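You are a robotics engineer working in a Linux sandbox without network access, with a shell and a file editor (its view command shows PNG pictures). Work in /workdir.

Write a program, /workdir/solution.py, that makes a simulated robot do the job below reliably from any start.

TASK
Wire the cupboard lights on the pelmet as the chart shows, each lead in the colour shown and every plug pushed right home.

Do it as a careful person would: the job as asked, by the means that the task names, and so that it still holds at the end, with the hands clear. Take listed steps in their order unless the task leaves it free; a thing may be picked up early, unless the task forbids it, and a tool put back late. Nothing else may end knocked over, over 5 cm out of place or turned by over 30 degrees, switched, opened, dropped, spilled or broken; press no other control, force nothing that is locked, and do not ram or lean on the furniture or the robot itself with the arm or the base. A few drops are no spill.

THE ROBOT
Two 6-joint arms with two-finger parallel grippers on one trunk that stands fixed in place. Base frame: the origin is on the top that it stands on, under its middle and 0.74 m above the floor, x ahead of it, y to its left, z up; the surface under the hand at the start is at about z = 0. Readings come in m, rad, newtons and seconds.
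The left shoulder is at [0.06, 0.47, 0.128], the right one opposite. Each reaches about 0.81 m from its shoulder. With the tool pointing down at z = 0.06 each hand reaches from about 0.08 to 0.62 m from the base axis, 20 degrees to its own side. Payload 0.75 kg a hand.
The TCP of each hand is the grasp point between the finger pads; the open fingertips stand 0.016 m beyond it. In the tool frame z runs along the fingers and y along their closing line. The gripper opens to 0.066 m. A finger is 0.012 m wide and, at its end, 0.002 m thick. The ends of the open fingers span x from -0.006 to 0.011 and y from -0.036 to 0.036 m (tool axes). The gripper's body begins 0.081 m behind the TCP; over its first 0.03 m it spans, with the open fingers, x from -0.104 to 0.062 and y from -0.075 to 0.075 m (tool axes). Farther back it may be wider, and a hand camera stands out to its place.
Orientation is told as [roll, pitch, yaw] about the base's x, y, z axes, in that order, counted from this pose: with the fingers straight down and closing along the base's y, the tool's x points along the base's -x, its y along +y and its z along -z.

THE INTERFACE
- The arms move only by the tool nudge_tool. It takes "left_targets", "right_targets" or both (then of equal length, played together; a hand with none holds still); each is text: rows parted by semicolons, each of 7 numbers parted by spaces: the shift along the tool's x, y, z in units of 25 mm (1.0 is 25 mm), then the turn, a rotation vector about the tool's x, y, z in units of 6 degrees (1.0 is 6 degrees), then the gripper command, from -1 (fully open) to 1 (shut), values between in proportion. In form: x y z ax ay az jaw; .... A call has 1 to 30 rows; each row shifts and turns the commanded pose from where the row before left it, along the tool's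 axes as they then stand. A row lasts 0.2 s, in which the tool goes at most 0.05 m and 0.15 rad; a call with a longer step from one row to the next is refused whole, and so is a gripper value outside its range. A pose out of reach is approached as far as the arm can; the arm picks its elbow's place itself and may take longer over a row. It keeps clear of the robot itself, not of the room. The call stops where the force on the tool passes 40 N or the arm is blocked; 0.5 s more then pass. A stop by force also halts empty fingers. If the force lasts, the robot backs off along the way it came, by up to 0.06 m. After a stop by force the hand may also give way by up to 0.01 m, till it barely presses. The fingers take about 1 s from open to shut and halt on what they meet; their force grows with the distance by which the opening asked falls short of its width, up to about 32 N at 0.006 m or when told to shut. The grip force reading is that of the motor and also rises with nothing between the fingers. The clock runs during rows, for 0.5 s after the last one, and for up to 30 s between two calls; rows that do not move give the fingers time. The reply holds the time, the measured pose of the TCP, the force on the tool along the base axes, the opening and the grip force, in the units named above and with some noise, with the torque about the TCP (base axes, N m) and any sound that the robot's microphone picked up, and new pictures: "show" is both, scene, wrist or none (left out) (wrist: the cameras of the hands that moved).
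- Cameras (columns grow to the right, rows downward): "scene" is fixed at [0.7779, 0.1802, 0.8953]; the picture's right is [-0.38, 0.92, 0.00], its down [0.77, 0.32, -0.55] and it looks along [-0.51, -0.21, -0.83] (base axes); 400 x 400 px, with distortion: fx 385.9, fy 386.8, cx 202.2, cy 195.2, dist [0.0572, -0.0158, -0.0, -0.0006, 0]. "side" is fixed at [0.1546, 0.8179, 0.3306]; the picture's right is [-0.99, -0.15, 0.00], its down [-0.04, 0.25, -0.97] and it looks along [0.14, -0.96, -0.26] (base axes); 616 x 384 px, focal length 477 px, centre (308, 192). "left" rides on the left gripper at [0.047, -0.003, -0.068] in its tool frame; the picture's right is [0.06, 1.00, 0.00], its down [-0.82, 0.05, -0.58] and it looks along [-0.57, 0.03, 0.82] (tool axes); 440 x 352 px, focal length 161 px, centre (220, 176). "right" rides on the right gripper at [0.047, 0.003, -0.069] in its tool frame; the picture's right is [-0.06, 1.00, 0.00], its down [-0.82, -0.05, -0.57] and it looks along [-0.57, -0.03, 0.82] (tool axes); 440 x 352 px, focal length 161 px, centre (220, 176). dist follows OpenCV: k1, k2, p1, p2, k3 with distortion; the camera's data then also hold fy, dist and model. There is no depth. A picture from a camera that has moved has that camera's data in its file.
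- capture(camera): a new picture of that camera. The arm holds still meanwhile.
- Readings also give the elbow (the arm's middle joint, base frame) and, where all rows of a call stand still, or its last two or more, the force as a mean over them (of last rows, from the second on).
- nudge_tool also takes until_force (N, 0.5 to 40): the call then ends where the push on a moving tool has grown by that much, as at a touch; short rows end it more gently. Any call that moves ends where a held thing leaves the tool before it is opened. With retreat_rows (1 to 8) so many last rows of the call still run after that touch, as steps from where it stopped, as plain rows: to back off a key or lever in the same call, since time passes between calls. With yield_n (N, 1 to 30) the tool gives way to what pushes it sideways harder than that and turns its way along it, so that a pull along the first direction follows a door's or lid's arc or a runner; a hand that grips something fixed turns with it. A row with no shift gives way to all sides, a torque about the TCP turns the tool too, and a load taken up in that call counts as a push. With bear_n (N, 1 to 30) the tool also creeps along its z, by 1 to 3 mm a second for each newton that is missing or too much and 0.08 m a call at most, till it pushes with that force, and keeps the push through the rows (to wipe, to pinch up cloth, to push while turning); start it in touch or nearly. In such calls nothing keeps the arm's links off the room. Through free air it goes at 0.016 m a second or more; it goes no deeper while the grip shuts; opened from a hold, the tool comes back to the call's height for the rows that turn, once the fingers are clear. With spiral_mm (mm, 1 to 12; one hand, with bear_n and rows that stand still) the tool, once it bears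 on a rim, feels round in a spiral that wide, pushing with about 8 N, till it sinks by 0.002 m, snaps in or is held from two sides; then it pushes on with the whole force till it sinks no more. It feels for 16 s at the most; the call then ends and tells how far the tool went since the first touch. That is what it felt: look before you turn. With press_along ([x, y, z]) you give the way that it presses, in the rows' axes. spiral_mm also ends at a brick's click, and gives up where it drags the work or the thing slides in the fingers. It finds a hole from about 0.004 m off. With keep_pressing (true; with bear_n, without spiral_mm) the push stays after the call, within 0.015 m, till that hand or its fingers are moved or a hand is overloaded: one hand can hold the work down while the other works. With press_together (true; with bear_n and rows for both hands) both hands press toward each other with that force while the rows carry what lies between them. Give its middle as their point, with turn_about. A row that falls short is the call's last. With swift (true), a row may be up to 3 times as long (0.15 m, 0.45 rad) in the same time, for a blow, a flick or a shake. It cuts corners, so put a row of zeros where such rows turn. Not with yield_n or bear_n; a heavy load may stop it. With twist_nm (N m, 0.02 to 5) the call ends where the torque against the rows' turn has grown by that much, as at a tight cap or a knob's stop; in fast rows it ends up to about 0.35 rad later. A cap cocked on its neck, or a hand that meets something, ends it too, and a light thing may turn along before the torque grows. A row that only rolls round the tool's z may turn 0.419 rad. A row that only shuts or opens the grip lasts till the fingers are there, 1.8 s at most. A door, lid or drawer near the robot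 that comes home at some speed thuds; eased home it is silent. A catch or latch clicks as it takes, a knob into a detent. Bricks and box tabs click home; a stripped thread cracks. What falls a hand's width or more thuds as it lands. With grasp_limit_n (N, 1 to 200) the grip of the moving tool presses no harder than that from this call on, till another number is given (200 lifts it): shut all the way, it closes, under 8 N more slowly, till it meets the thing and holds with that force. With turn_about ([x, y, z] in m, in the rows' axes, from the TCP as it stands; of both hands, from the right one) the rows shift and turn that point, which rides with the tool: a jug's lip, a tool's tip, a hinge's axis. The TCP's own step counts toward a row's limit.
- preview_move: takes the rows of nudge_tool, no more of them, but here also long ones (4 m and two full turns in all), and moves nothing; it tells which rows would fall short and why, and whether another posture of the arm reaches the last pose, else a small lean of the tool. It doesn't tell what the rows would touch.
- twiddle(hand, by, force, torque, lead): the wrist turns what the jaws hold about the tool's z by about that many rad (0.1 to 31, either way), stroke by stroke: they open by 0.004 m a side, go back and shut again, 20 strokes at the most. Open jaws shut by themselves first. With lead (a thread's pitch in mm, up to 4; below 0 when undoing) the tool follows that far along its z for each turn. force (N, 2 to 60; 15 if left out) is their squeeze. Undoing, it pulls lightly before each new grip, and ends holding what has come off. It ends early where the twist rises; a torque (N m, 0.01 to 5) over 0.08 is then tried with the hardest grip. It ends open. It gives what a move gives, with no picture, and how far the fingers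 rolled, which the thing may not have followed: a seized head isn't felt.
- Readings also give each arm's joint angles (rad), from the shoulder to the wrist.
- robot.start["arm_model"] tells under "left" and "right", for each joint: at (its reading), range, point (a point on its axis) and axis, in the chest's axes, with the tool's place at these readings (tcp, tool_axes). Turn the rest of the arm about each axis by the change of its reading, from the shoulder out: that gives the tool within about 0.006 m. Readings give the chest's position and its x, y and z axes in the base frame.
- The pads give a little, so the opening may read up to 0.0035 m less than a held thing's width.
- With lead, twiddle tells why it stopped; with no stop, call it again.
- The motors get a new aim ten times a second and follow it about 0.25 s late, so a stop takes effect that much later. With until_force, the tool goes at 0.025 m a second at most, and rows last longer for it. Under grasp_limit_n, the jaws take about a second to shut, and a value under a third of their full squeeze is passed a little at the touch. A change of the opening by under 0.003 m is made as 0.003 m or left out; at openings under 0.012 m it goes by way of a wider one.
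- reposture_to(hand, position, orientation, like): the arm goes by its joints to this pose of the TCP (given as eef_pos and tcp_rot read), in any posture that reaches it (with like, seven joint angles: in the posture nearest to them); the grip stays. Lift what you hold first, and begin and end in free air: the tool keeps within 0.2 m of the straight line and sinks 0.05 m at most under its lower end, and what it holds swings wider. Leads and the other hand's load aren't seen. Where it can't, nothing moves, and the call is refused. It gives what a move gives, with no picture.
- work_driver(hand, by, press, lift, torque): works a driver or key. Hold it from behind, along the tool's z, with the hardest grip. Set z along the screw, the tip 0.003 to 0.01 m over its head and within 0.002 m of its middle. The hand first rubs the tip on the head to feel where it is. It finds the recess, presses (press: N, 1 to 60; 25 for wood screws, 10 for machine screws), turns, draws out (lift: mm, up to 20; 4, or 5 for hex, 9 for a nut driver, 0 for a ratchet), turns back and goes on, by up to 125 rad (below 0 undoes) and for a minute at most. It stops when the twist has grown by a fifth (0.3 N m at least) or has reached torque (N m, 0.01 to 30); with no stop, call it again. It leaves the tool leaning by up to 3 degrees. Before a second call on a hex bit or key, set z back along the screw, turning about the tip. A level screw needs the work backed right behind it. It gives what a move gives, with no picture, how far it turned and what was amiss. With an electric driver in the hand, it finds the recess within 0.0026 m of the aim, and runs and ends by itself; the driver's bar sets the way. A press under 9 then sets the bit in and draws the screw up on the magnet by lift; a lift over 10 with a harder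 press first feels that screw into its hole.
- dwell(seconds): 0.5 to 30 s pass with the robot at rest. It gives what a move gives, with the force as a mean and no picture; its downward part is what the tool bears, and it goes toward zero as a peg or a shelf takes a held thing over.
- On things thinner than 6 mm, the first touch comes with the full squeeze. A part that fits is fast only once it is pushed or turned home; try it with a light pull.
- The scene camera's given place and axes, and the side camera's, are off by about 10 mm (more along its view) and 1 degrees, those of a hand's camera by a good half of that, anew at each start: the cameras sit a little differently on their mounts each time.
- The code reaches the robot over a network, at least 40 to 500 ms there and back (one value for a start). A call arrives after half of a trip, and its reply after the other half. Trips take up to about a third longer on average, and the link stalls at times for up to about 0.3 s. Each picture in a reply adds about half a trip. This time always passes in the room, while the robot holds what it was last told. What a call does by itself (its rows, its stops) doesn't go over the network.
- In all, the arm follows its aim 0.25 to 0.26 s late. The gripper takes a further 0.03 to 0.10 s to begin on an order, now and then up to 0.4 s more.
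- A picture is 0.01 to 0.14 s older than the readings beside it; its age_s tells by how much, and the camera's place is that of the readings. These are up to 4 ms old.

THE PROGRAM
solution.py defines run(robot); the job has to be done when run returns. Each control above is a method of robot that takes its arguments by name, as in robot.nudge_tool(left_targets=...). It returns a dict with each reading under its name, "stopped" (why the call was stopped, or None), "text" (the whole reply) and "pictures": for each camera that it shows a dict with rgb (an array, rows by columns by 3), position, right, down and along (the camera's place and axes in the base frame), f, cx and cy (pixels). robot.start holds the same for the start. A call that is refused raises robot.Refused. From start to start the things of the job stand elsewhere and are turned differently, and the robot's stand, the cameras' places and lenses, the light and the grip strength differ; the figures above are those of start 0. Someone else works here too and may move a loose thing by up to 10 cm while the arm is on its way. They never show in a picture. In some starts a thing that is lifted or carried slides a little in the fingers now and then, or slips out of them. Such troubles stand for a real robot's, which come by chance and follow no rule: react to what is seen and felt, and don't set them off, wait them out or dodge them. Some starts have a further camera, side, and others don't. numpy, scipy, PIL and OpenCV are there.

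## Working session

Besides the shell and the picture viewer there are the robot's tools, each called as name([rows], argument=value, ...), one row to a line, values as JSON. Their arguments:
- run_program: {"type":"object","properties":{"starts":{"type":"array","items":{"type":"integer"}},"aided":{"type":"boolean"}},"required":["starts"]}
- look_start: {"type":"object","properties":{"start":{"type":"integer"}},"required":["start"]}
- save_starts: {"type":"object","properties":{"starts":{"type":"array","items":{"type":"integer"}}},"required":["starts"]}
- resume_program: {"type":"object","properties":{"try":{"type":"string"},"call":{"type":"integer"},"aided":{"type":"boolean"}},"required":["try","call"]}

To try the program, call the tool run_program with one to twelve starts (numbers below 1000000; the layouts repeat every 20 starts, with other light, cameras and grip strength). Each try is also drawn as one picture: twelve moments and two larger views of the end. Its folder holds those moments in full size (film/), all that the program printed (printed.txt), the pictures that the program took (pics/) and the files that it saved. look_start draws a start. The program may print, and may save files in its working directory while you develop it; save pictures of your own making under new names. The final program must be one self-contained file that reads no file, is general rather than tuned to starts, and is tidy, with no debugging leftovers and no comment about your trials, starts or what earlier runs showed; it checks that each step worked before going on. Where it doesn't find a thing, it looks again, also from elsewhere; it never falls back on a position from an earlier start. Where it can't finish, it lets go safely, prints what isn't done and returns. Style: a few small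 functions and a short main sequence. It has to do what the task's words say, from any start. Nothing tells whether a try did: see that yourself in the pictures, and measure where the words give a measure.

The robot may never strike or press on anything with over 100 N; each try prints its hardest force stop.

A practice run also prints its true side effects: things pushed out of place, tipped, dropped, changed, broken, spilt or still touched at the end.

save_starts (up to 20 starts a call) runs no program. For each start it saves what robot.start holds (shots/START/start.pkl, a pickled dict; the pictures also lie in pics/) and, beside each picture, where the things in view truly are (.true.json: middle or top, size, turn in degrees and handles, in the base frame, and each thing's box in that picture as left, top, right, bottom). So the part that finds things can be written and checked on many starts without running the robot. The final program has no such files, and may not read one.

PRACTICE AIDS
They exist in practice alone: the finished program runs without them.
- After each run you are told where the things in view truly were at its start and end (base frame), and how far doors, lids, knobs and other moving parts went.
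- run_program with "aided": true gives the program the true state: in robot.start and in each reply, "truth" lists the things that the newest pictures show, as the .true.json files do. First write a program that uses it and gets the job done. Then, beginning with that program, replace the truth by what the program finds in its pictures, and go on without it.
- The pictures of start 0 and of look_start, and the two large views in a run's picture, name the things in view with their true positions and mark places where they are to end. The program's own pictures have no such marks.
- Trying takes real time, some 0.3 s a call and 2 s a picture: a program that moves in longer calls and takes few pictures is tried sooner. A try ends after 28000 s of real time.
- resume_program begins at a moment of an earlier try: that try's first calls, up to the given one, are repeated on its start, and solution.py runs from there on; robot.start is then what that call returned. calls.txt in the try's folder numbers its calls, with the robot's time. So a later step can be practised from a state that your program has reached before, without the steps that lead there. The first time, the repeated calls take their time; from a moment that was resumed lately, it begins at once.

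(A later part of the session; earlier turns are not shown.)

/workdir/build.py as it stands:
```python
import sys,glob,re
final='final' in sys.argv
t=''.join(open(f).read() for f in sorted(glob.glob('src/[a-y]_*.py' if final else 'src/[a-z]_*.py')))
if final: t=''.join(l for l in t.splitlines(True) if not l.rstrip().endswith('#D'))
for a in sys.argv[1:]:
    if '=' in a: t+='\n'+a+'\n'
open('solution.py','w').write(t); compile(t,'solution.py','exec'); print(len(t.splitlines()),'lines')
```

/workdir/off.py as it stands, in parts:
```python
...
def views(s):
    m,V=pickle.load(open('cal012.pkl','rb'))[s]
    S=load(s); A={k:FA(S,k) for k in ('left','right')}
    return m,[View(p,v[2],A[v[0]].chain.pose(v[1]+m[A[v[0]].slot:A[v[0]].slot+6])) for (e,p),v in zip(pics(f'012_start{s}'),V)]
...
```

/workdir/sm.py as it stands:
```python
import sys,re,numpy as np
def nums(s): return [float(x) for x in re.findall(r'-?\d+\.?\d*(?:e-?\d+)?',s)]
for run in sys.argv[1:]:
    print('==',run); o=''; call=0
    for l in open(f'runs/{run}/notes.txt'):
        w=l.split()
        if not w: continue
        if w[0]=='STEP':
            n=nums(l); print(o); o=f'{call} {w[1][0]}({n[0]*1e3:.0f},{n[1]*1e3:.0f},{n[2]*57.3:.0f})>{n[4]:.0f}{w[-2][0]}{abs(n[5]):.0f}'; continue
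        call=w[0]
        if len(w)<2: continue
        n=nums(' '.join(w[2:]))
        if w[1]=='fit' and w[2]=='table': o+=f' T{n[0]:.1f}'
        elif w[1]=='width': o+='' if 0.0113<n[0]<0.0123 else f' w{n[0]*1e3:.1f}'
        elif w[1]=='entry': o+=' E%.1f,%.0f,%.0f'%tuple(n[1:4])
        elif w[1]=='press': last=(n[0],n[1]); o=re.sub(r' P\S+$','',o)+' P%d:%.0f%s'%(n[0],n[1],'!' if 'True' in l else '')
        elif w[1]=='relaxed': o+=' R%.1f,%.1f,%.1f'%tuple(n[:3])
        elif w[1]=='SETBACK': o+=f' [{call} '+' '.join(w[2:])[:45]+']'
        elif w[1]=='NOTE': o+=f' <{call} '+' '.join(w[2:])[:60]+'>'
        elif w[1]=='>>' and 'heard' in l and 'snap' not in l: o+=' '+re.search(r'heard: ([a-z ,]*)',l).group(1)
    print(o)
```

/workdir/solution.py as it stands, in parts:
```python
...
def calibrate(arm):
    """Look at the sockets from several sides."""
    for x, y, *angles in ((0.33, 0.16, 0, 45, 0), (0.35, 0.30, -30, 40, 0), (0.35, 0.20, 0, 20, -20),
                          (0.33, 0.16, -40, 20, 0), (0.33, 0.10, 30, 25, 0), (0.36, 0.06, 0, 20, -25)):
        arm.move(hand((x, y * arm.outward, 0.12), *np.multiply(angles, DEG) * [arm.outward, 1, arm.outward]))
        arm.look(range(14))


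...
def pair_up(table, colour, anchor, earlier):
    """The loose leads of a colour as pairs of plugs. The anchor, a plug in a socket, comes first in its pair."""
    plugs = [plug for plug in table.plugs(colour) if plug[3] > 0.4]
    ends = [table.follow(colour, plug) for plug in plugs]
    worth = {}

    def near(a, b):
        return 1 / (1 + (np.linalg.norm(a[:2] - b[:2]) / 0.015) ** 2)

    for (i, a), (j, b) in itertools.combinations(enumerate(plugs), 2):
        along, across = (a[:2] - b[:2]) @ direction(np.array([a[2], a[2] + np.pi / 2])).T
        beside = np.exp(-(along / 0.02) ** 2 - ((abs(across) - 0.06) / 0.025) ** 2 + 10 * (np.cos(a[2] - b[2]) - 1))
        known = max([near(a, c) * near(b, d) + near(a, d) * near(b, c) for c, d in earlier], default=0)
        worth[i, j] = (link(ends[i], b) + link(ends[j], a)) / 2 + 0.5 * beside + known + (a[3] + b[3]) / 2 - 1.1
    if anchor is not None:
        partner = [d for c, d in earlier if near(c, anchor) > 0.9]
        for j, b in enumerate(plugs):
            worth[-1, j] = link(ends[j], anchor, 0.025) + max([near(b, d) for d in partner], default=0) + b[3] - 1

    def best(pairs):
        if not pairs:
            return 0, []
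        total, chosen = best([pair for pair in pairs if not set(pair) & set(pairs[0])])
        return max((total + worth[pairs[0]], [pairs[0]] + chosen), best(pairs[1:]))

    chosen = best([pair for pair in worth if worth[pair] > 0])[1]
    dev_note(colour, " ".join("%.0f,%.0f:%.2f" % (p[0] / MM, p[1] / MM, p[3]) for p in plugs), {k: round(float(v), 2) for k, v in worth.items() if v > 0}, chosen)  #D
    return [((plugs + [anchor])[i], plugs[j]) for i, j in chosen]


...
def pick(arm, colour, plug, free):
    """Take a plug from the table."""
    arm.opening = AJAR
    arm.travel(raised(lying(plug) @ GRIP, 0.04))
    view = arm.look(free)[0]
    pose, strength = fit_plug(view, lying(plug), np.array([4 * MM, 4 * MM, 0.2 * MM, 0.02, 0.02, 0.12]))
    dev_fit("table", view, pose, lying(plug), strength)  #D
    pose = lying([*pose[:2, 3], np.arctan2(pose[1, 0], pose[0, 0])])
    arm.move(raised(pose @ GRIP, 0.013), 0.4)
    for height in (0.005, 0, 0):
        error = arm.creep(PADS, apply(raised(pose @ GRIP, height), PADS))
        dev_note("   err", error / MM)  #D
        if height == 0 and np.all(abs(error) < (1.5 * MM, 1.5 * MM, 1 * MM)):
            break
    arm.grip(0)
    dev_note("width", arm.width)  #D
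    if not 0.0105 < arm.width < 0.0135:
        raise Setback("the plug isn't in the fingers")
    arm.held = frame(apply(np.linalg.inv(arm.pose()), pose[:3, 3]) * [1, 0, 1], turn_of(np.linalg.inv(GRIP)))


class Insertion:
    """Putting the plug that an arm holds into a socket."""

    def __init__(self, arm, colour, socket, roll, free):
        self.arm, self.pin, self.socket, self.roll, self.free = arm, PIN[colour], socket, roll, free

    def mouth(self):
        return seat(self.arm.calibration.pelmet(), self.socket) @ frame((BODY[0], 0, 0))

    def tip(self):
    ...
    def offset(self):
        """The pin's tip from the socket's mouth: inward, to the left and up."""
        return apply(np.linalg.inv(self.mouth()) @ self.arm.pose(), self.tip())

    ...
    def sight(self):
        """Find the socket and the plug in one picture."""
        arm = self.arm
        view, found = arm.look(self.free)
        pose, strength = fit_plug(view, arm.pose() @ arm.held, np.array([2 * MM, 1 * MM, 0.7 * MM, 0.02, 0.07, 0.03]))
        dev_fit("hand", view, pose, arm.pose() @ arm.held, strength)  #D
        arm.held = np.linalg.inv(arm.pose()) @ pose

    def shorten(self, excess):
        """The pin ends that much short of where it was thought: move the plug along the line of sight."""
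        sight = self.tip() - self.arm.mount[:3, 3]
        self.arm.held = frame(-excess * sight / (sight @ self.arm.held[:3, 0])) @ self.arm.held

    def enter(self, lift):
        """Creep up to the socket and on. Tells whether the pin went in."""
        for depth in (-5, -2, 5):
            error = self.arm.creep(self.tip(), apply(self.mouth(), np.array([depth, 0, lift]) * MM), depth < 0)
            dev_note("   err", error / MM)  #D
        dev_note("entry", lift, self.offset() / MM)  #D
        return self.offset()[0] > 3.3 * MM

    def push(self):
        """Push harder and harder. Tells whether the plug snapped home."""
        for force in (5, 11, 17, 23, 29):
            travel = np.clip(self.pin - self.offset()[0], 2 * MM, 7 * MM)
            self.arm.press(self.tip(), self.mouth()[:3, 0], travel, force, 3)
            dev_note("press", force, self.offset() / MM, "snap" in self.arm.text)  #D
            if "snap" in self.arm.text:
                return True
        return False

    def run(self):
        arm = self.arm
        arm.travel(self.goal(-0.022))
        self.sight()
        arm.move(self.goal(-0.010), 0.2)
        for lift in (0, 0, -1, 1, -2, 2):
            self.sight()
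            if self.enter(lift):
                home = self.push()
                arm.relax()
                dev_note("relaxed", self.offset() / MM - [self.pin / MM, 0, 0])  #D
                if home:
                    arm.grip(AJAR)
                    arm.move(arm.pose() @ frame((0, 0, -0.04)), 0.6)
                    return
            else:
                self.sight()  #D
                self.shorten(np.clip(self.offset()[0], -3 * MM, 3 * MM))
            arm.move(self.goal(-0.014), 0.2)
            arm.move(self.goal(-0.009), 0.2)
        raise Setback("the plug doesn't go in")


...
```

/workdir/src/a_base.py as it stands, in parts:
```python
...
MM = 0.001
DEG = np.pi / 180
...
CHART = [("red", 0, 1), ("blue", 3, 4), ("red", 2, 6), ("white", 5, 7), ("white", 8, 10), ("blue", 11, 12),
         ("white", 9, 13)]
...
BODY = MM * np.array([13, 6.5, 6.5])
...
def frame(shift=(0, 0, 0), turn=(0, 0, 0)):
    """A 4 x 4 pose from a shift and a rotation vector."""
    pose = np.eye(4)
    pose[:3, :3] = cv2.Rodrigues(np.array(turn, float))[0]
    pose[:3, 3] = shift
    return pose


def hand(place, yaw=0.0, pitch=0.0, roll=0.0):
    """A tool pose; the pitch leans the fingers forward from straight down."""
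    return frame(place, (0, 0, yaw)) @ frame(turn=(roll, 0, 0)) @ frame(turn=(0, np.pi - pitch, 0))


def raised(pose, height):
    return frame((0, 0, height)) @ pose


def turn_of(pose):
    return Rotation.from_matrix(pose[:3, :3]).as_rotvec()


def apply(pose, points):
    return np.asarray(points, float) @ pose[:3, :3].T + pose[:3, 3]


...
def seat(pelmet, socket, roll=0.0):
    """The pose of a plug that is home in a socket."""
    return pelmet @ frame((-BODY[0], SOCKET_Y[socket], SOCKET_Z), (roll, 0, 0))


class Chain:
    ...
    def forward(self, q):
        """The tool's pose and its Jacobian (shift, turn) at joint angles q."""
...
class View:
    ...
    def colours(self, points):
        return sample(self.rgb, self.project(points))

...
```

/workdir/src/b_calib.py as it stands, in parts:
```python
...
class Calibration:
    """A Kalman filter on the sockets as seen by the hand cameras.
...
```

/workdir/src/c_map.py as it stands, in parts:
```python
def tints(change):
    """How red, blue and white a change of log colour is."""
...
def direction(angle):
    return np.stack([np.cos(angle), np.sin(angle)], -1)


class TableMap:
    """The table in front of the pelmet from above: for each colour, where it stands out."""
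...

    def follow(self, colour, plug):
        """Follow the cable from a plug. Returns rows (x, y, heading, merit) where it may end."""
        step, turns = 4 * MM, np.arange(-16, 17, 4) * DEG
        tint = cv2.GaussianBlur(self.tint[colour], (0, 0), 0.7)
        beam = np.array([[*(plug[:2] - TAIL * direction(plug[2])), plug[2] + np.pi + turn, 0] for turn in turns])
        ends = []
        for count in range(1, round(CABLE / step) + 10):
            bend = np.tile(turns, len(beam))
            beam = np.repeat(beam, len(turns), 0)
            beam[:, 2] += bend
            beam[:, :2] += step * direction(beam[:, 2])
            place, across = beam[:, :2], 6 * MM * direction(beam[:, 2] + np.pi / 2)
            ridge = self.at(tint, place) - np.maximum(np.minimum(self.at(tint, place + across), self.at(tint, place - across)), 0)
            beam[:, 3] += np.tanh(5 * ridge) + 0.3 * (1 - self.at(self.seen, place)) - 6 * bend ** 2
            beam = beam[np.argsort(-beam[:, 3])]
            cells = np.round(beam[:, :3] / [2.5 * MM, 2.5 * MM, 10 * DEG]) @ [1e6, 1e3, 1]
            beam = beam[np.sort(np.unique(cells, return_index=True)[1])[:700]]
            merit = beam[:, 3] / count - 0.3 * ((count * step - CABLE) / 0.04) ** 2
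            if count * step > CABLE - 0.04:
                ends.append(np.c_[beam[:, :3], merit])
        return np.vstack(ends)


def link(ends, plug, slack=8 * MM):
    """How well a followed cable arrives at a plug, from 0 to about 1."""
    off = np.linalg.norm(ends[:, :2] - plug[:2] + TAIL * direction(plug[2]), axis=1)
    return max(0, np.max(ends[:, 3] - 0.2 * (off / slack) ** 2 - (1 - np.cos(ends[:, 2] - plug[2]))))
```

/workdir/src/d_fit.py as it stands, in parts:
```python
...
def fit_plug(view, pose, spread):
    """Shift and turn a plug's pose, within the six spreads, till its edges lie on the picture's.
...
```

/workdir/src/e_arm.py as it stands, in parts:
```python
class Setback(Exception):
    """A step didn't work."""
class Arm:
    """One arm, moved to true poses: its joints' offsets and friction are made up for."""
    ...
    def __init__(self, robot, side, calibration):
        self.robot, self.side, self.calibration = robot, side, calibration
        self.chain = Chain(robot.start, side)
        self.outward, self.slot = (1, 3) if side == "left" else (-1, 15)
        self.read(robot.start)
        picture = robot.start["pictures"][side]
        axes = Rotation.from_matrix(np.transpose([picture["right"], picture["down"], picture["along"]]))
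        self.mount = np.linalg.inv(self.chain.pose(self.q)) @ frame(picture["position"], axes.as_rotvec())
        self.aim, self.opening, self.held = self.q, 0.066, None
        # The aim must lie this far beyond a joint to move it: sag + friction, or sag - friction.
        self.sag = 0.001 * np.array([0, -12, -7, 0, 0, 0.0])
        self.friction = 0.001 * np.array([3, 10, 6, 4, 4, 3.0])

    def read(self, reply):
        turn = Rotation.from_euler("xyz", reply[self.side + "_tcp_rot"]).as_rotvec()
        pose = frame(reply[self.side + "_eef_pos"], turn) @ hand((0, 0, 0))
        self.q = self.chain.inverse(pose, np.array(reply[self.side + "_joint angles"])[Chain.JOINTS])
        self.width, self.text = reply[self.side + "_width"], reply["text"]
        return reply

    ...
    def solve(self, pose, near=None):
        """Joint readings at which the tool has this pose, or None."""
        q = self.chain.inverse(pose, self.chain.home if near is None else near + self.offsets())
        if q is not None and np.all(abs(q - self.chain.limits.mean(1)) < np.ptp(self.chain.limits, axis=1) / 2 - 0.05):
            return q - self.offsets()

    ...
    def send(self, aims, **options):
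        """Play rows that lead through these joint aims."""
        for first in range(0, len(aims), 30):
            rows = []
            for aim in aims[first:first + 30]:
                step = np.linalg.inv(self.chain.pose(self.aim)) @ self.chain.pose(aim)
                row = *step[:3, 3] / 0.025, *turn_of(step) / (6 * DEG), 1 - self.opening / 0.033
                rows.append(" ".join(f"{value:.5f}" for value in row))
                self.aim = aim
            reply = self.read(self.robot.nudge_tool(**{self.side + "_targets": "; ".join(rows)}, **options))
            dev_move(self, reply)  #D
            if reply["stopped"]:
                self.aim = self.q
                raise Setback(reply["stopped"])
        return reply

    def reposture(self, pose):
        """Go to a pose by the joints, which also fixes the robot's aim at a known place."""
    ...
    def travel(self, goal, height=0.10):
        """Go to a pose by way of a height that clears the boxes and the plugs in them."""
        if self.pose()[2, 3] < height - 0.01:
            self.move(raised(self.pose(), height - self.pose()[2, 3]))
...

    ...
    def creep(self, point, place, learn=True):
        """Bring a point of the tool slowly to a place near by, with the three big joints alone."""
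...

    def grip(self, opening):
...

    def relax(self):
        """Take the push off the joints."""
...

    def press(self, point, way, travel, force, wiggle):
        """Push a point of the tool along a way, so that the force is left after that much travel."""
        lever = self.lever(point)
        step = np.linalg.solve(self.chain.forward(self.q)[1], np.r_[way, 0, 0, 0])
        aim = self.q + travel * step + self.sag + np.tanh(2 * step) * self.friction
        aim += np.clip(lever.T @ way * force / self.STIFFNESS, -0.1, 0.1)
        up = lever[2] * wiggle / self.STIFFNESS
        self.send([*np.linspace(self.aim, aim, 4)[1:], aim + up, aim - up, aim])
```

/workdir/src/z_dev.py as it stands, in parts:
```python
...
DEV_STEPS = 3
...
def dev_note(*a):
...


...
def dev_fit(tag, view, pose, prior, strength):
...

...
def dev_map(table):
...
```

View /workdir/v/a.png

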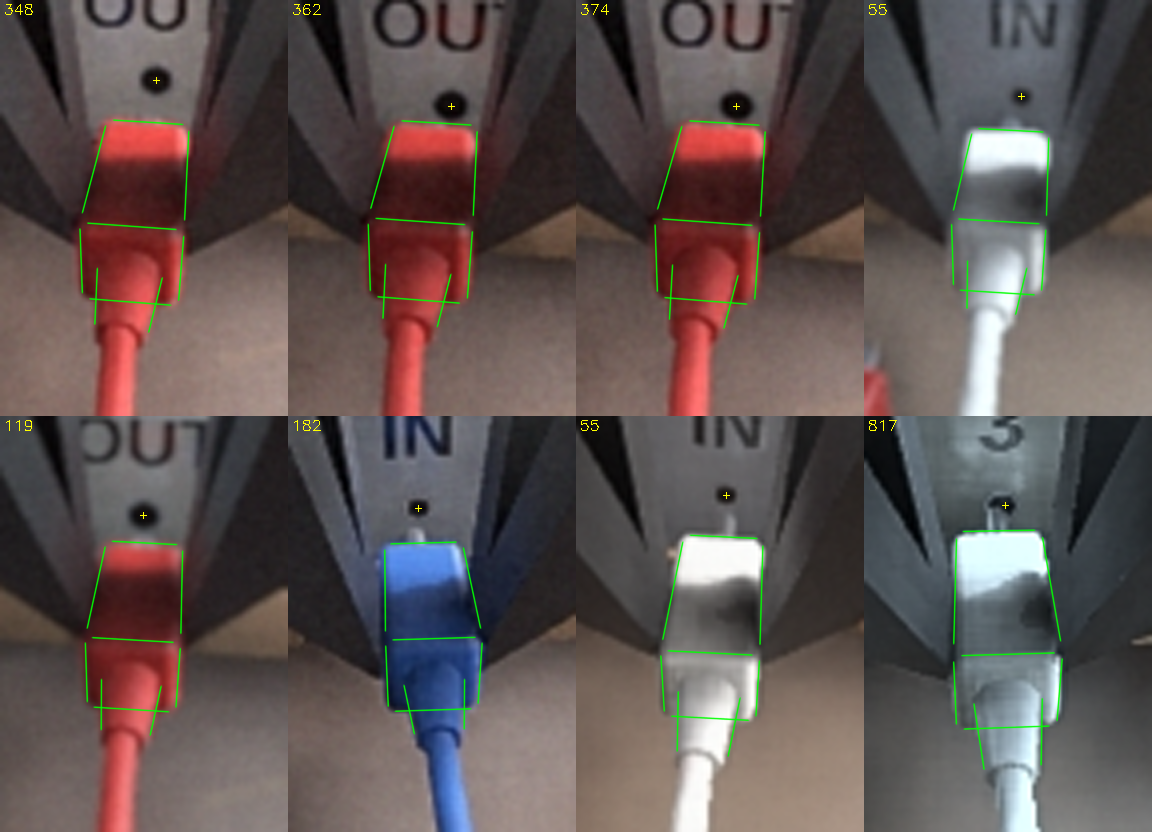

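```bash
cd /workdir && python - <<'EOF'
e=open('src/e_arm.py').read()
e=e[:e.index("    def press(")]+'''    def press(self, pose, point, way, force):
        """Hold a pose and push a point of the tool along a way, rocking a little against jamming."""
        lever, push = self.lever(point), force * way
        # The soft waist bears only so much; the other joints make up for it.
        excess = lever[:, 0] @ push - np.clip(lever[:, 0] @ push, -5, 5)
        aside = lever[:, 0] - (lever[:, 0] @ way) * way
        push = push - excess * aside / (aside @ aside)
        ways = np.tanh(2 * np.linalg.solve(self.chain.forward(self.q)[1], np.r_[way, 0, 0, 0]))
        aim = self.solve(pose, self.q) + self.sag + ways * self.friction + push @ lever / self.STIFFNESS
        rock = 0.15 * force * lever[2] / self.STIFFNESS
        self.send([*np.linspace(self.aim, aim, 3)[1:], aim + rock, aim - rock, aim])
'''
e=e.replace("self.aim, self.opening, self.held = self.q, 0.066, None","self.aim, self.opening, self.held, self.bias = self.q, 0.066, None, np.zeros(3)")
e=e.replace('''            if reply["stopped"]:
''','''            self.snapped |= "snap" in reply["text"]
            if reply["stopped"]:
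''')
e=e.replace('''self.width, self.text = reply[self.side + "_width"], reply["text"]''','''self.width = reply[self.side + "_width"]''')
e=e.replace("        # The aim must lie","        self.snapped = False\n        # The aim must lie")
open('src/e_arm.py','w').write(e)
d=open('src/d_fit.py').read()
if 'def tint_of' not in d:
    d+='''

def tint_of(view, pose, colour):
    """How much the top of a plug on the table stands out from the table in that colour."""
    top = [(x, y, BODY[2]) for x in np.linspace(-10, 10, 5) * MM for y in (-3 * MM, 0, 3 * MM)]
    ground = [(x, y, -BODY[2]) for x in np.linspace(-30, 10, 5) * MM for y in np.array([-24, -16, 16, 24]) * MM]
    top, ground = (np.log(np.nanmedian(view.colours(apply(pose, points)), 0) + 8) for points in (top, ground))
    return tints(top - ground)[colour]
'''
open('src/d_fit.py','w').write(d)
c=open('src/c_map.py').read()
c=c.replace('''    def follow(self''','''    def room(self, near):
        """A place close to a given one where a plug can lie with room for the fingers, as (x, y, heading)."""
        clutter = cv2.blur(np.max([*self.tint.values(), 1 - self.seen], 0).clip(0.15, 1), (50, 40))
        cost = clutter + 10 * np.sum((self.places - near) ** 2, -1)
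        return np.r_[self.places.reshape(-1, 2)[cost.argmin()], 0]

    def follow(self''')
open('src/c_map.py','w').write(c)
EOF
cat > src/f_job.py <<'EOF'


GRIP = hand((-2.5 * MM, 0, 15.5 * MM), pitch=20 * DEG)
PADS = (0, 0, 0.012)
AJAR = 0.024


def lying(plug):
    return frame((plug[0], plug[1], BODY[2]), (0, 0, plug[2]))


def calibrate(arm):
    """Look at the sockets from several sides."""
    for x, y, *angles in ((0.33, 0.16, 0, 45, 0), (0.35, 0.30, -30, 40, 0), (0.35, 0.20, 0, 20, -20),
                          (0.33, 0.16, -40, 20, 0), (0.33, 0.10, 30, 25, 0), (0.36, 0.06, 0, 20, -25)):
        arm.move(hand((x, y * arm.outward, 0.12), *np.multiply(angles, DEG) * [arm.outward, 1, arm.outward]))
        arm.look(range(14))


def survey(arm, free, shift=0.0):
    """Views of the arm's half of the table; the arm ends out of the other's way."""
    views, arm.opening = [], 0.066
    for x, y, pitch in ((0.30, 0.12, 10), (0.26, 0.12, -20), (0.26, 0.36, -20), (0.30, 0.36, 10)):
        arm.travel(hand((x + shift / 2, (y + shift) * arm.outward, 0.21), pitch=pitch * DEG))
        views.append(arm.look(free)[0])
    return views


def close(a, b):
    return 1 / (1 + (np.linalg.norm(a[:2] - b[:2]) / 0.015) ** 2)


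def pair_up(table, colour, anchors, earlier):
    """The leads of a colour as pairs of plugs. Anchors, plugs in sockets, come first in their pairs."""
    plugs = [plug for plug in table.plugs(colour) if plug[3] > 0.35]
    ends = [table.follow(colour, plug) for plug in plugs]
    worth = {}

    def known(a, b):
        return max([close(a, c) * close(b, d) + close(a, d) * close(b, c) for c, d in earlier], default=0)

    for (i, a), (j, b) in itertools.combinations(enumerate(plugs), 2):
        along, across = (a[:2] - b[:2]) @ direction(np.array([a[2], a[2] + np.pi / 2])).T
        beside = np.exp(-(along / 0.02) ** 2 - ((abs(across) - 0.06) / 0.025) ** 2 + 10 * (np.cos(a[2] - b[2]) - 1))
        worth[i, j] = (link(ends[i], b) + link(ends[j], a) + beside + a[3] + b[3]) / 2 + known(a, b) - 1.1
    for (i, a), (j, b) in itertools.product(enumerate(anchors, len(plugs)), enumerate(plugs)):
        worth[i, j] = link(ends[j], a, 0.025) + known(a, b) + b[3] - 1.1

    def best(pairs):
        if not pairs:
            return 0, []
        total, chosen = best([pair for pair in pairs if not set(pair) & set(pairs[0])])
        return max((total + worth[pairs[0]], [pairs[0]] + chosen), best(pairs[1:]))

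    chosen = best([pair for pair in worth if worth[pair] > 0])[1]
    dev_note(colour, " ".join("%.0f,%.0f:%.2f" % (p[0] / MM, p[1] / MM, p[3]) for p in plugs), {k: round(float(v), 2) for k, v in worth.items() if v > 0}, chosen)  #D
    return [((plugs + anchors)[i], plugs[j]) for i, j in chosen]


def elbow(arm, pose):
    """How far the elbow is bent at a pose; 0 if the arm can't come down on it."""
    joints = [arm.solve(raised(pose, height)) for height in (0, 0.10 - pose[2, 3])]
    return 0 if any(q is None for q in joints) else min(q[2] for q in joints)


def reach(arms, pelmet, plug, socket):
    """The arm that best takes the plug to the socket, and how far it rolls the plug there (None if it can't)."""
    options = []
    for arm in arms:
        taking = elbow(arm, lying(plug) @ GRIP)
        if taking > 0.3:
            options.append((0.1 * taking, arm, None))
            for roll in np.arange(0, 36, 5) * DEG * -arm.outward:
                bent = min(taking + 0.4, elbow(arm, seat(pelmet, socket, roll) @ GRIP))
                if bent > 0.5:
                    options.append((1 + min(bent, 0.85) + 0.05 * bent - 0.6 * abs(roll), arm, roll))
    return max(options, default=(0, None, None), key=lambda option: option[0])[1:]


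def pick(arm, colour, plug, free):
    """Take a plug from the table."""
    arm.opening = AJAR
    arm.travel(raised(lying(plug) @ GRIP, 0.04))
    view = arm.look(free)[0]
    pose, strength = fit_plug(view, lying(plug), np.array([4 * MM, 4 * MM, 0.2 * MM, 0.02, 0.02, 0.12]))
    dev_fit("table", view, pose, lying(plug), strength)  #D
    dev_note("tint", "%.2f" % tint_of(view, pose, colour))  #D
    if not tint_of(view, pose, colour) > 0.2:
        raise Setback("the plug isn't there")
    pose = lying([*pose[:2, 3], np.arctan2(pose[1, 0], pose[0, 0])])
    arm.move(raised(pose @ GRIP, 0.013), 0.4)
    for height in (0.005, 0, 0, 0):
        error = arm.creep(PADS, apply(raised(pose @ GRIP, height), PADS))
        dev_note("   err", error / MM)  #D
        if height == 0 and np.all(abs(error) < (1.5 * MM, 1.5 * MM, 1 * MM)):
            break
    if np.linalg.norm(error) > 3.5 * MM:
        raise Setback("something is in the fingers' way")
    arm.grip(0)
    dev_note("width", arm.width)  #D
    if not 0.0105 < arm.width < 0.0135:
        raise Setback("the plug isn't in the fingers")
    arm.held = frame(apply(np.linalg.inv(arm.pose()), pose[:3, 3]) * [1, 0, 1], turn_of(np.linalg.inv(GRIP)))


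def let_go(arm):
    arm.relax()
    arm.grip(AJAR)
    arm.held = None
    arm.move(arm.pose() @ frame((0, 0, -0.04)), 0.6)


class Insertion:
    """Putting the plug that an arm holds into a socket."""

    def __init__(self, arm, colour, socket, roll, free):
        self.arm, self.pin, self.socket, self.roll, self.free = arm, PIN[colour], socket, roll, free

    def mouth(self):
        return seat(self.arm.calibration.pelmet(), self.socket) @ frame(self.arm.bias + [BODY[0], 0, 0])

    def tip(self):
        return apply(self.arm.held, (BODY[0] + self.pin, 0, 0))

    def offset(self):
        """The pin's tip from the socket's mouth: inward, to the left and up."""
        return apply(np.linalg.inv(self.mouth()) @ self.arm.pose(), self.tip())

    def goal(self, depth, left=0.0, up=0.0):
        plug = frame((depth - self.pin - BODY[0], left, up), (self.roll, 0, 0))
        return self.mouth() @ plug @ np.linalg.inv(self.arm.held)

    def sight(self):
        """Find the socket and the plug in one picture."""
        arm = self.arm
        view, found = arm.look(self.free)
        if arm.width < 0.008:
            raise Setback("the plug has slipped out")
        pose, strength = fit_plug(view, arm.pose() @ arm.held, np.array([2.5 * MM, 1 * MM, 0.7 * MM, 0.02, 0.09, 0.03]))
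        dev_fit("hand", view, pose, arm.pose() @ arm.held, strength)  #D
        arm.held = np.linalg.inv(arm.pose()) @ pose

    def shorten(self, excess):
        """The pin ends that much short of where it was thought: move the plug along the line of sight."""
        sight = self.tip() - self.arm.mount[:3, 3]
        self.arm.held = frame(-excess * sight / (sight @ self.arm.held[:3, 0])) @ self.arm.held

    def press(self, force):
        self.arm.press(self.goal(*self.offset() + [MM, 0, 0]), self.tip(), self.mouth()[:3, 0], force)
        dev_note("press", force, self.offset() / MM, self.arm.snapped)  #D

    def enter(self, lift):
        """Creep up to the socket and on. Tells whether the pin went in."""
        for depth in (-5 * MM, -2 * MM, 5 * MM):
            error = self.arm.creep(self.tip(), apply(self.mouth(), (depth, 0, lift)), depth < 0)
            dev_note("   err", error / MM)  #D
        dev_note("entry", lift / MM, self.offset() / MM)  #D
        self.press(7)
        return self.offset()[0] > 3.5 * MM

    def push(self):
        """Push harder and harder. Tells whether the plug snapped home."""
        for force in (13, 18, 23, 27, 31):
            self.press(force)
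            if self.arm.snapped:
                return True
        return False

    def run(self):
        arm = self.arm
        arm.snapped = False
        arm.travel(self.goal(-0.022))
        self.sight()
        for lift in np.array([0, 0, -1.5, 1.5, -3, 3]) * MM:
            arm.move(self.goal(-0.010), 0.2)
            self.sight()
            entered = self.enter(lift)
            home = entered and self.push()
            offset = self.offset()
            arm.relax()
            if home:
                dev_note("relaxed", (self.offset() + arm.bias) / MM - [self.pin / MM, 0, 0])  #D
                arm.bias = arm.bias + 0.4 * np.clip(self.offset() - [self.pin, 0, 0], -MM, MM)
                return
            arm.move(self.goal(-0.016, *offset[1:]), 0.2)
            if not entered:
                self.shorten(np.clip(offset[0] - 0.5 * MM, -3 * MM, 3 * MM))
        raise Setback("the plug doesn't go in")


class Wiring:
    """What is known of the job: the free sockets, the latest views and the leads in them."""

    def __init__(self, robot):
        self.calibration = Calibration()
        self.arms = [Arm(robot, side, self.calibration) for side in ("left", "right")]
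        self.free, self.setbacks = set(range(14)), np.zeros(14)
        self.views, self.leads, self.table = {}, {colour: [] for colour in PIN}, None

    def look(self, arms, shift=0.0):
        for view in itertools.chain(*self.views.values()):
            view.worth = 0.01
        for arm in arms:
            self.views[arm] = survey(arm, self.free, shift)

    def place(self, socket):
        return np.r_[seat(self.calibration.pelmet(), socket)[:2, 3], self.calibration.mean[2], 1]

    def moves(self, colour):
        """What can be done next in a colour, as (plug, socket, the lead's other plug, whether that one is in)."""
        entries = [sockets for shade, *sockets in CHART if shade == colour and self.free & set(sockets)]
        begun = [(self.place(a), b) for pair in entries for a, b in (pair, pair[::-1]) if a not in self.free]
        fresh = [pair for pair in entries if self.free >= set(pair)]
        if not entries:
            return []
        self.leads[colour] = pair_up(self.table, colour, [anchor for anchor, _ in begun], self.leads[colour])
        moves = [(b, socket, a, True) for a, b in self.leads[colour] for anchor, socket in begun if a is anchor]
        loose = [sorted(pair, key=lambda plug: -plug[1]) for pair in self.leads[colour]
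                 if all(pair[0] is not anchor for anchor, _ in begun)]
        cost = [(a[1] + b[1] - self.place(c)[1] - self.place(d)[1]) ** 2 for a, b in loose for c, d in fresh]
        for i, k in zip(*optimize.linear_sum_assignment(np.reshape(cost, (len(loose), len(fresh))))):
            moves += [(loose[i][end], fresh[k][end], loose[i][1 - end], False) for end in (0, 1)]
        return moves

    def choose(self):
        """The best next move: begun leads first, then the plugs that are nearest to the pelmet."""
        pelmet = self.calibration.pelmet()
        self.table = TableMap(list(itertools.chain(*self.views.values())), pelmet, set(range(14)) - self.free)
        dev_map(self.table)  #D
        options = [(plug[0] + 0.5 * begun - 0.3 * self.setbacks[socket], colour, plug, socket, other)
                   for colour in PIN for plug, socket, other, begun in self.moves(colour)]
        for _, colour, plug, socket, other in sorted(options, key=lambda option: -option[0]):
            arm, roll = reach(self.arms, pelmet, plug, socket)
            if arm:
                return arm, colour, plug, other, socket, roll

    def step(self, arm, colour, plug, other, socket, roll):
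        """Take one plug to its socket. If it isn't in at the end, it lies on the table again."""
        dev_note("\nSTEP", colour, plug, socket, arm.side, 99 if roll is None else roll / DEG)  #D
        place = None
        try:
            pick(arm, colour, plug, self.free)
            if roll is not None:
                Insertion(arm, colour, socket, roll, self.free).run()
                place = self.place(socket)
                self.free.remove(socket)
        except Setback as setback:
            dev_note("SETBACK", setback)  #D
            self.setbacks[socket] += 1
        if place is None and arm.held is not None and arm.width > 0.008:
            place = self.table.room([self.place(socket)[0] - 0.11, 0 if roll is None else plug[1]])
            arm.relax()
            arm.move(frame((-0.025, 0, 0)) @ arm.pose(), 0.3)
            arm.travel(raised(lying(place), 2 * MM) @ np.linalg.inv(arm.held))
        if place is not None:
            self.leads[colour].append((place, other))
        let_go(arm)
        self.look([arm])


def run(robot):
    wiring = Wiring(robot)
    for arm in wiring.arms:
        arm.reposture(hand((0.25, 0.38 * arm.outward, 0.22)))
    for arm in wiring.arms:
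        calibrate(arm)
        wiring.look([arm])
    for view in itertools.chain(*wiring.views.values()):
        view.worth = 1
    shifts = [0.04, -0.04, 0.07]
    for _ in range(DEV_STEPS):
        move = wiring.choose() if wiring.free else None
        if move:
            wiring.step(*move)
        elif wiring.free and shifts:
            dev_note("NOTE nothing found")  #D
            wiring.look(wiring.arms, shifts.pop(0))
        else:
            break
    print("free", wiring.free)
EOF
sed -i "s/        elif w\[1\]=='width'/        elif w[1]=='tint': o+='' if n[0]>0.6 else f' c{n[0]:.2f}'\n        elif w[1]=='fit' and (n[0]<0.85 or max(map(abs,n[1:4]))>2.5 or abs(n[5])>5): o+=' H%.2f:%.0f,%.0f,%.0f,%.0f°'%(n[0],*n[1:4],n[5])\n        elif w[1]=='width'/" sm.py
python build.py DEV_STEPS=19
```

```text
895 lines
```

run_program(starts=[0,1,2,3,5,7,13,18])

```text
start 0: the program ran to its end; ended at 1131 s after 511 calls; force stops 0; side effects: none; picture: runs/018_start0/film.png
truly, at the start (base frame, m): red lead middle [0.195, 0.293, 0.003]; red plug middle [0.311, 0.334, 0.007], turned -80.0 degrees; red plug middle [0.309, 0.275, 0.007], turned -82.0 degrees; blue lead middle [0.262, 0.228, 0.003]; blue plug middle [0.384, 0.231, 0.007], turned -101.0 degrees; blue plug middle [0.371, 0.177, 0.007], turned -101.0 degrees; red lead middle [0.264, 0.062, 0.003]; red plug middle [0.365, 0.125, 0.007], turned -71.0 degrees; red plug middle [0.383, 0.072, 0.007], turned -71.0 degrees; white lead middle [0.234, -0.048, 0.003]; white plug middle [0.349, -0.009, 0.007], turned -85.0 degrees; white plug middle [0.354, -0.065, 0.007], turned -85.0 degrees; white lead middle [0.277, -0.177, 0.004]; white plug middle [0.394, -0.156, 0.007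], turned -92.0 degrees; white plug middle [0.394, -0.211, 0.007], turned -98.0 degrees; blue lead middle [0.243, -0.233, 0.003]
truly, at the end (base frame, m): red lead middle [0.343, 0.201, 0.016]; red plug middle [0.45, 0.264, 0.033], turned -90.0 degrees; red plug middle [0.451, 0.198, 0.034], turned -89.0 degrees; blue lead middle [0.357, 0.089, 0.016]; blue plug middle [0.454, 0.096, 0.034], turned -90.0 degrees; blue plug middle [0.454, 0.033, 0.034], turned -90.0 degrees; red lead middle [0.348, 0.05, 0.014]; red plug middle [0.451, 0.162, 0.033], turned -89.0 degrees; red plug middle [0.452, -0.054, 0.034], turned -91.0 degrees; white lead middle [0.338, -0.052, 0.014]; white plug middle [0.454, -0.003, 0.034], turned -89.0 degrees; white plug middle [0.454, -0.09, 0.034], turned -90.0 degrees; white lead middle [0.338, -0.166, 0.016]; white plug middle [0.454, -0.126, 0.034], turned -90.0 degrees; white plug middle [0.454, -0.213, 0.034], turned -90.0 degrees; blue lead middle [0.338, -0.27, 0.015]
free set()
calls 511 robot s 1130 real s 2080

start 1: the program ran to its end; ended at 1098 s after 621 calls; force stops 2, the hardest at 42 N; side effects: none; picture: runs/018_start1/film.png
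truly, at the start (base frame, m): red lead middle [0.181, 0.303, 0.003]; red plug middle [0.273, 0.379, 0.007], turned -64.0 degrees; red plug middle [0.297, 0.329, 0.007], turned -64.0 degrees; blue lead middle [0.096, 0.204, 0.004]; blue plug middle [0.206, 0.254, 0.007], turned -79.0 degrees; blue plug middle [0.217, 0.198, 0.007], turned -79.0 degrees; red lead middle [0.167, 0.165, 0.003]; red plug middle [0.284, 0.141, 0.007], turned -115.0 degrees; red plug middle [0.26, 0.09, 0.007], turned -115.0 degrees; white lead middle [0.161, -0.035, 0.003]; white plug middle [0.274, 0.009, 0.007], turned -82.0 degrees; white plug middle [0.282, -0.046, 0.007], turned -82.0 degrees; white lead middle [0.176, -0.159, 0.003]; white plug middle [0.288, -0.109, 0.007], turned -79.0 degrees; white plug middle [0.297, -0.165, 0.007], turned -80.0 degrees; blue lead middle [0.103, -0.23, 0.003]
truly, at the end (base frame, m): red lead middle [0.245, 0.247, 0.017]; red plug middle [0.351, 0.314, 0.034], turned -89.0 degrees; red plug middle [0.351, 0.248, 0.034], turned -90.0 degrees; blue lead middle [0.252, 0.136, 0.017]; blue plug middle [0.354, 0.146, 0.034], turned -90.0 degrees; blue plug middle [0.354, 0.083, 0.034], turned -90.0 degrees; red lead middle [0.281, 0.093, 0.035]; red plug middle [0.351, 0.212, 0.034], turned -89.0 degrees; red plug middle [0.351, -0.004, 0.034], turned -90.0 degrees; white lead middle [0.238, -0.001, 0.016]; white plug middle [0.354, 0.047, 0.034], turned -90.0 degrees; white plug middle [0.354, -0.04, 0.034], turned -90.0 degrees; white lead middle [0.238, -0.124, 0.016]; white plug middle [0.353, -0.076, 0.034], turned -90.0 degrees; white plug middle [0.354, -0.163, 0.034], turned -90.0 degrees; blue lead middle [0.239, -0.241, 0.014]
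free set()
calls 621 robot s 1098 real s 2262

start 2: the program ran to its end; ended at 1196 s after 679 calls; force stops 0; side effects: none; picture: runs/018_start2/film.png
truly, at the start (base frame, m): red lead middle [0.277, 0.446, 0.003]; red plug middle [0.396, 0.444, 0.007], turned -105.0 degrees; red plug middle [0.382, 0.39, 0.007], turned -105.0 degrees; blue lead middle [0.178, 0.233, 0.003]; blue plug middle [0.299, 0.225, 0.007], turned -108.0 degrees; blue plug middle [0.282, 0.171, 0.007], turned -108.0 degrees; red lead middle [0.284, 0.197, 0.004]; red plug middle [0.401, 0.201, 0.007], turned -100.0 degrees; red plug middle [0.391, 0.145, 0.007], turned -100.0 degrees; white lead middle [0.259, 0.011, 0.003]; white plug middle [0.365, 0.07, 0.007], turned -74.0 degrees; white plug middle [0.38, 0.016, 0.007], turned -74.0 degrees; white lead middle [0.299, -0.101, 0.003]; white plug middle [0.411, -0.056, 0.007], turned -84.0 degrees; white plug middle [0.417, -0.112, 0.007], turned -84.0 degrees; blue lead middle [0.203, -0.129, 0.003]
truly, at the end (base frame, m): red lead middle [0.362, 0.288, 0.013]; red plug middle [0.451, 0.364, 0.034], turned -89.0 degrees; red plug middle [0.451, 0.298, 0.034], turned -90.0 degrees; blue lead middle [0.337, 0.171, 0.016]; blue plug middle [0.453, 0.196, 0.034], turned -90.0 degrees; blue plug middle [0.453, 0.133, 0.034], turned -90.0 degrees; red lead middle [0.377, 0.156, 0.028]; red plug middle [0.451, 0.262, 0.034], turned -89.0 degrees; red plug middle [0.45, 0.047, 0.034], turned -91.0 degrees; white lead middle [0.338, 0.049, 0.016]; white plug middle [0.454, 0.097, 0.034], turned -90.0 degrees; white plug middle [0.454, 0.01, 0.034], turned -90.0 degrees; white lead middle [0.39, -0.113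, 0.021]; white plug middle [0.454, -0.026, 0.034], turned -90.0 degrees; white plug middle [0.454, -0.113, 0.034], turned -90.0 degrees; blue lead middle [0.338, -0.17, 0.013]
free set()
calls 679 robot s 1196 real s 2485

start 3: the program ran to its end; ended at 1294 s after 721 calls; force stops 4, the hardest at 40 N; side effects: none; picture: runs/018_start3/film.png
truly, at the start (base frame, m): red lead middle [0.21, 0.327, 0.003]; red plug middle [0.319, 0.376, 0.007], turned -79.0 degrees; red plug middle [0.329, 0.321, 0.007], turned -79.0 degrees; blue lead middle [0.299, 0.236, 0.003]; blue plug middle [0.408, 0.29, 0.007], turned -77.0 degrees; blue plug middle [0.421, 0.236, 0.007], turned -77.0 degrees; red lead middle [0.308, 0.093, 0.003]; red plug middle [0.424, 0.12, 0.007], turned -90.0 degrees; red plug middle [0.424, 0.064, 0.007], turned -90.0 degrees; white lead middle [0.237, -0.002, 0.003]; white plug middle [0.349, 0.044, 0.007], turned -81.0 degrees; white plug middle [0.358, -0.011, 0.007], turned -81.0 degrees; white lead middle [0.256, -0.128, 0.003]; white plug middle [0.374, -0.101, 0.007], turned -91.0 degrees; white plug middle [0.374, -0.157, 0.007], turned -91.0 degrees; blue lead middle [0.255, -0.274, 0.003]
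truly, at the end (base frame, m): red lead middle [0.337, 0.287, 0.016]; red plug middle [0.452, 0.314, 0.034], turned -90.0 degrees; red plug middle [0.451, 0.248, 0.034], turned -90.0 degrees; blue lead middle [0.351, 0.088, 0.017]; blue plug middle [0.454, 0.146, 0.034], turned -90.0 degrees; blue plug middle [0.454, 0.083, 0.034], turned -90.0 degrees; red lead middle [0.348, 0.096, 0.014]; red plug middle [0.451, 0.212, 0.033], turned -89.0 degrees; red plug middle [0.452, -0.004, 0.034], turned -91.0 degrees; white lead middle [0.338, -0.003, 0.014]; white plug middle [0.454, 0.047, 0.034], turned -90.0 degrees; white plug middle [0.454, -0.04, 0.034], turned -90.0 degrees; white lead middle [0.337, -0.116, 0.016]; white plug middle [0.454, -0.076, 0.034], turned -90.0 degrees; white plug middle [0.453, -0.163, 0.034], turned -90.0 degrees; blue lead middle [0.337, -0.237, 0.016]
free {9}
calls 721 robot s 1294 real s 2421

start 5: the program ran to its end; ended at 950 s after 514 calls; force stops 0; side effects: none; picture: runs/018_start5/film.png
truly, at the start (base frame, m): red lead middle [0.13, 0.319, 0.003]; red plug middle [0.241, 0.361, 0.007], turned -83.0 degrees; red plug middle [0.248, 0.306, 0.007], turned -83.0 degrees; blue lead middle [0.131, 0.233, 0.003]; blue plug middle [0.25, 0.255, 0.007], turned -93.0 degrees; blue plug middle [0.247, 0.199, 0.007], turned -93.0 degrees; red lead middle [0.122, 0.136, 0.003]; red plug middle [0.241, 0.136, 0.007], turned -103.0 degrees; red plug middle [0.228, 0.082, 0.007], turned -103.0 degrees; white lead middle [0.19, 0.009, 0.003]; white plug middle [0.31, 0.029, 0.007], turned -94.0 degrees; white plug middle [0.306, -0.027, 0.007], turned -94.0 degrees; white lead middle [0.172, -0.079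, 0.003]; white plug middle [0.292, -0.068, 0.007], turned -98.0 degrees; white plug middle [0.284, -0.124, 0.007], turned -98.0 degrees; blue lead middle [0.052, -0.162, 0.003]
truly, at the end (base frame, m): red lead middle [0.244, 0.25, 0.016]; red plug middle [0.352, 0.314, 0.034], turned -90.0 degrees; red plug middle [0.352, 0.248, 0.034], turned -90.0 degrees; blue lead middle [0.256, 0.137, 0.021]; blue plug middle [0.354, 0.146, 0.034], turned -90.0 degrees; blue plug middle [0.354, 0.083, 0.034], turned -90.0 degrees; red lead middle [0.121, 0.136, 0.003]; red plug middle [0.241, 0.136, 0.007], turned -103.0 degrees; red plug middle [0.228, 0.082, 0.007], turned -103.0 degrees; white lead middle [0.238, 0.006, 0.016]; white plug middle [0.354, 0.047, 0.034], turned -90.0 degrees; white plug middle [0.354, -0.04, 0.034], turned -90.0 degrees; white lead middle [0.279, -0.159, 0.028]; white plug middle [0.354, -0.076, 0.034], turned -90.0 degrees; white plug middle [0.354, -0.163, 0.034], turned -90.0 degrees; blue lead middle [0.238, -0.24, 0.017]
free {2, 6}
calls 514 robot s 950 real s 1820

start 7: the program ran to its end; ended at 1487 s after 723 calls; force stops 2, the hardest at 40 N; side effects: none; picture: runs/018_start7/film.png
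truly, at the start (base frame, m): red lead middle [0.247, 0.308, 0.003]; red plug middle [0.342, 0.38, 0.007], turned -66.0 degrees; red plug middle [0.364, 0.329, 0.007], turned -66.0 degrees; blue lead middle [0.263, 0.155, 0.003]; blue plug middle [0.356, 0.231, 0.007], turned -66.0 degrees; blue plug middle [0.383, 0.182, 0.007], turned -64.0 degrees; red lead middle [0.224, 0.104, 0.004]; red plug middle [0.343, 0.115, 0.007], turned -98.0 degrees; red plug middle [0.335, 0.059, 0.007], turned -98.0 degrees; white lead middle [0.299, -0.044, 0.003]; white plug middle [0.408, 0.009, 0.007], turned -78.0 degrees; white plug middle [0.42, -0.046, 0.007], turned -78.0 degrees; white lead middle [0.298, -0.161, 0.003]; white plug middle [0.401, -0.096, 0.007], turned -71.0 degrees; white plug middle [0.419, -0.149, 0.007], turned -73.0 degrees; blue lead middle [0.285, -0.223, 0.003]
truly, at the end (base frame, m): red lead middle [0.337, 0.274, 0.015]; red plug middle [0.451, 0.314, 0.033], turned -89.0 degrees; red plug middle [0.451, 0.248, 0.033], turned -89.0 degrees; blue lead middle [0.339, 0.13, 0.017]; blue plug middle [0.454, 0.146, 0.034], turned -90.0 degrees; blue plug middle [0.454, 0.083, 0.034], turned -90.0 degrees; red lead middle [0.303, 0.13, 0.01]; red plug middle [0.451, 0.212, 0.034], turned -89.0 degrees; red plug middle [0.351, 0.0, 0.007], turned -119.0 degrees; white lead middle [0.338, 0.0, 0.016]; white plug middle [0.454, 0.047, 0.034], turned -90.0 degrees; white plug middle [0.454, -0.04, 0.034], turned -90.0 degrees; white lead middle [0.341, -0.14, 0.016]; white plug middle [0.453, -0.076, 0.034], turned -90.0 degrees; white plug middle [0.454, -0.163, 0.034], turned -90.0 degrees; blue lead middle [0.337, -0.23, 0.016]
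free {6, 13}
calls 723 robot s 1487 real s 2674

start 13: the program ran to its end; ended at 898 s after 517 calls; force stops 0; side effects: none; picture: runs/018_start13/film.png
truly, at the start (base frame, m): red lead middle [0.26, 0.395, 0.003]; red plug middle [0.373, 0.356, 0.007], turned -123.0 degrees; red plug middle [0.342, 0.309, 0.007], turned -122.0 degrees; blue lead middle [0.299, 0.265, 0.003]; blue plug middle [0.417, 0.296, 0.007], turned -86.0 degrees; blue plug middle [0.417, 0.24, 0.007], turned -89.0 degrees; red lead middle [0.305, 0.137, 0.003]; red plug middle [0.418, 0.174, 0.007], turned -86.0 degrees; red plug middle [0.422, 0.118, 0.007], turned -86.0 degrees; white lead middle [0.281, 0.019, 0.003]; white plug middle [0.402, 0.016, 0.007], turned -105.0 degrees; white plug middle [0.388, -0.038, 0.007], turned -105.0 degrees; white lead middle [0.222, -0.075, 0.003]; white plug middle [0.343, -0.082, 0.007], turned -107.0 degrees; white plug middle [0.327, -0.136, 0.007], turned -107.0 degrees; blue lead middle [0.21, -0.222, 0.003]
truly, at the end (base frame, m): red lead middle [0.337, 0.287, 0.015]; red plug middle [0.451, 0.314, 0.033], turned -90.0 degrees; red plug middle [0.451, 0.248, 0.033], turned -90.0 degrees; blue lead middle [0.337, 0.116, 0.016]; blue plug middle [0.454, 0.146, 0.034], turned -90.0 degrees; blue plug middle [0.454, 0.083, 0.034], turned -90.0 degrees; red lead middle [0.38, 0.103, 0.028]; red plug middle [0.452, 0.212, 0.034], turned -90.0 degrees; red plug middle [0.451, -0.003, 0.035], turned -91.0 degrees; white lead middle [0.338, 0.007, 0.016]; white plug middle [0.453, 0.047, 0.034], turned -90.0 degrees; white plug middle [0.454, -0.04, 0.034], turned -90.0 degrees; white lead middle [0.338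, -0.115, 0.015]; white plug middle [0.454, -0.076, 0.034], turned -90.0 degrees; white plug middle [0.454, -0.163, 0.034], turned -90.0 degrees; blue lead middle [0.369, -0.173, 0.02]
free set()
calls 517 robot s 898 real s 1804

start 18: the program ran to its end; ended at 438 s after 242 calls; force stops 1, the hardest at 42 N; side effects: lights red lead is still touched; picture: runs/018_start18/film.png
truly, at the start (base frame, m): red lead middle [0.295, 0.402, 0.003]; red plug middle [0.407, 0.362, 0.007], turned -123.0 degrees; red plug middle [0.377, 0.315, 0.007], turned -123.0 degrees; blue lead middle [0.21, 0.178, 0.003]; blue plug middle [0.313, 0.242, 0.007], turned -71.0 degrees; blue plug middle [0.331, 0.189, 0.007], turned -71.0 degrees; red lead middle [0.3, 0.161, 0.003]; red plug middle [0.407, 0.201, 0.007], turned -79.0 degrees; red plug middle [0.418, 0.146, 0.007], turned -79.0 degrees; white lead middle [0.264, -0.01, 0.003]; white plug middle [0.363, 0.058, 0.007], turned -68.0 degrees; white plug middle [0.384, 0.006, 0.007], turned -68.0 degrees; white lead middle [0.21, -0.06, 0.003]; white plug middle [0.331, -0.068, 0.007], turned -106.0 degrees; white plug middle [0.315, -0.122, 0.007], turned -107.0 degrees; blue lead middle [0.258, -0.232, 0.003]
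truly, at the end (base frame, m): red lead middle [0.337, 0.288, 0.015]; red plug middle [0.451, 0.314, 0.033], turned -90.0 degrees; red plug middle [0.451, 0.248, 0.033], turned -89.0 degrees; blue lead middle [0.21, 0.178, 0.003]; blue plug middle [0.313, 0.242, 0.007], turned -71.0 degrees; blue plug middle [0.332, 0.187, 0.007], turned -73.0 degrees; red lead middle [0.381, 0.055, 0.071]; red plug middle [0.451, 0.21, 0.034], turned -84.0 degrees; red plug middle [0.45, -0.004, 0.036], turned -89.0 degrees; white lead middle [0.256, -0.024, 0.004]; white plug middle [0.361, 0.057, 0.007], turned -56.0 degrees; white plug middle [0.353, 0.009, 0.007], turned -60.0 degrees; white lead middle [0.206, -0.065, 0.003]; white plug middle [0.316, -0.09, 0.007], turned -111.0 degrees; white plug middle [0.315, -0.122, 0.007], turned -107.0 degrees; blue lead middle [0.258, -0.232, 0.003]
^^^^^^^^^^^^^^^^^^^^^^^^^^^^^^^^^^^^^^^^^^^^^^^^^^^^^^^^^^
  File "solution.py", line 509, in travel
    self.move(goal, 1.0 if goal[2, 3] >= height - 0.01 else 0.5)
    ~~~~~~~~~^^^^^^^^^^^^^^^^^^^^^^^^^^^^^^^^^^^^^^^^^^^^^^^^^^^
  File "solution.py", line 501, in move
    self.follow(np.array(path))
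    ~~~~~~~~~~~^^^^^^^^^^^^^^^^
  File "solution.py", line 486, in follow
    self.send([*aims, aims[-1]])
    ~~~~~~~~~^^^^^^^^^^^^^^^^^^^
  File "solution.py", line 468, in send
    raise Setback(reply["stopped"])
<run_path>.Setback: stopped in row 6 (right hand): the force on the tool passed its limit at 42 N (the readings are from after the stop); the commanded pose is now the measured one

calls 242 robot s 438 real s 1134
```

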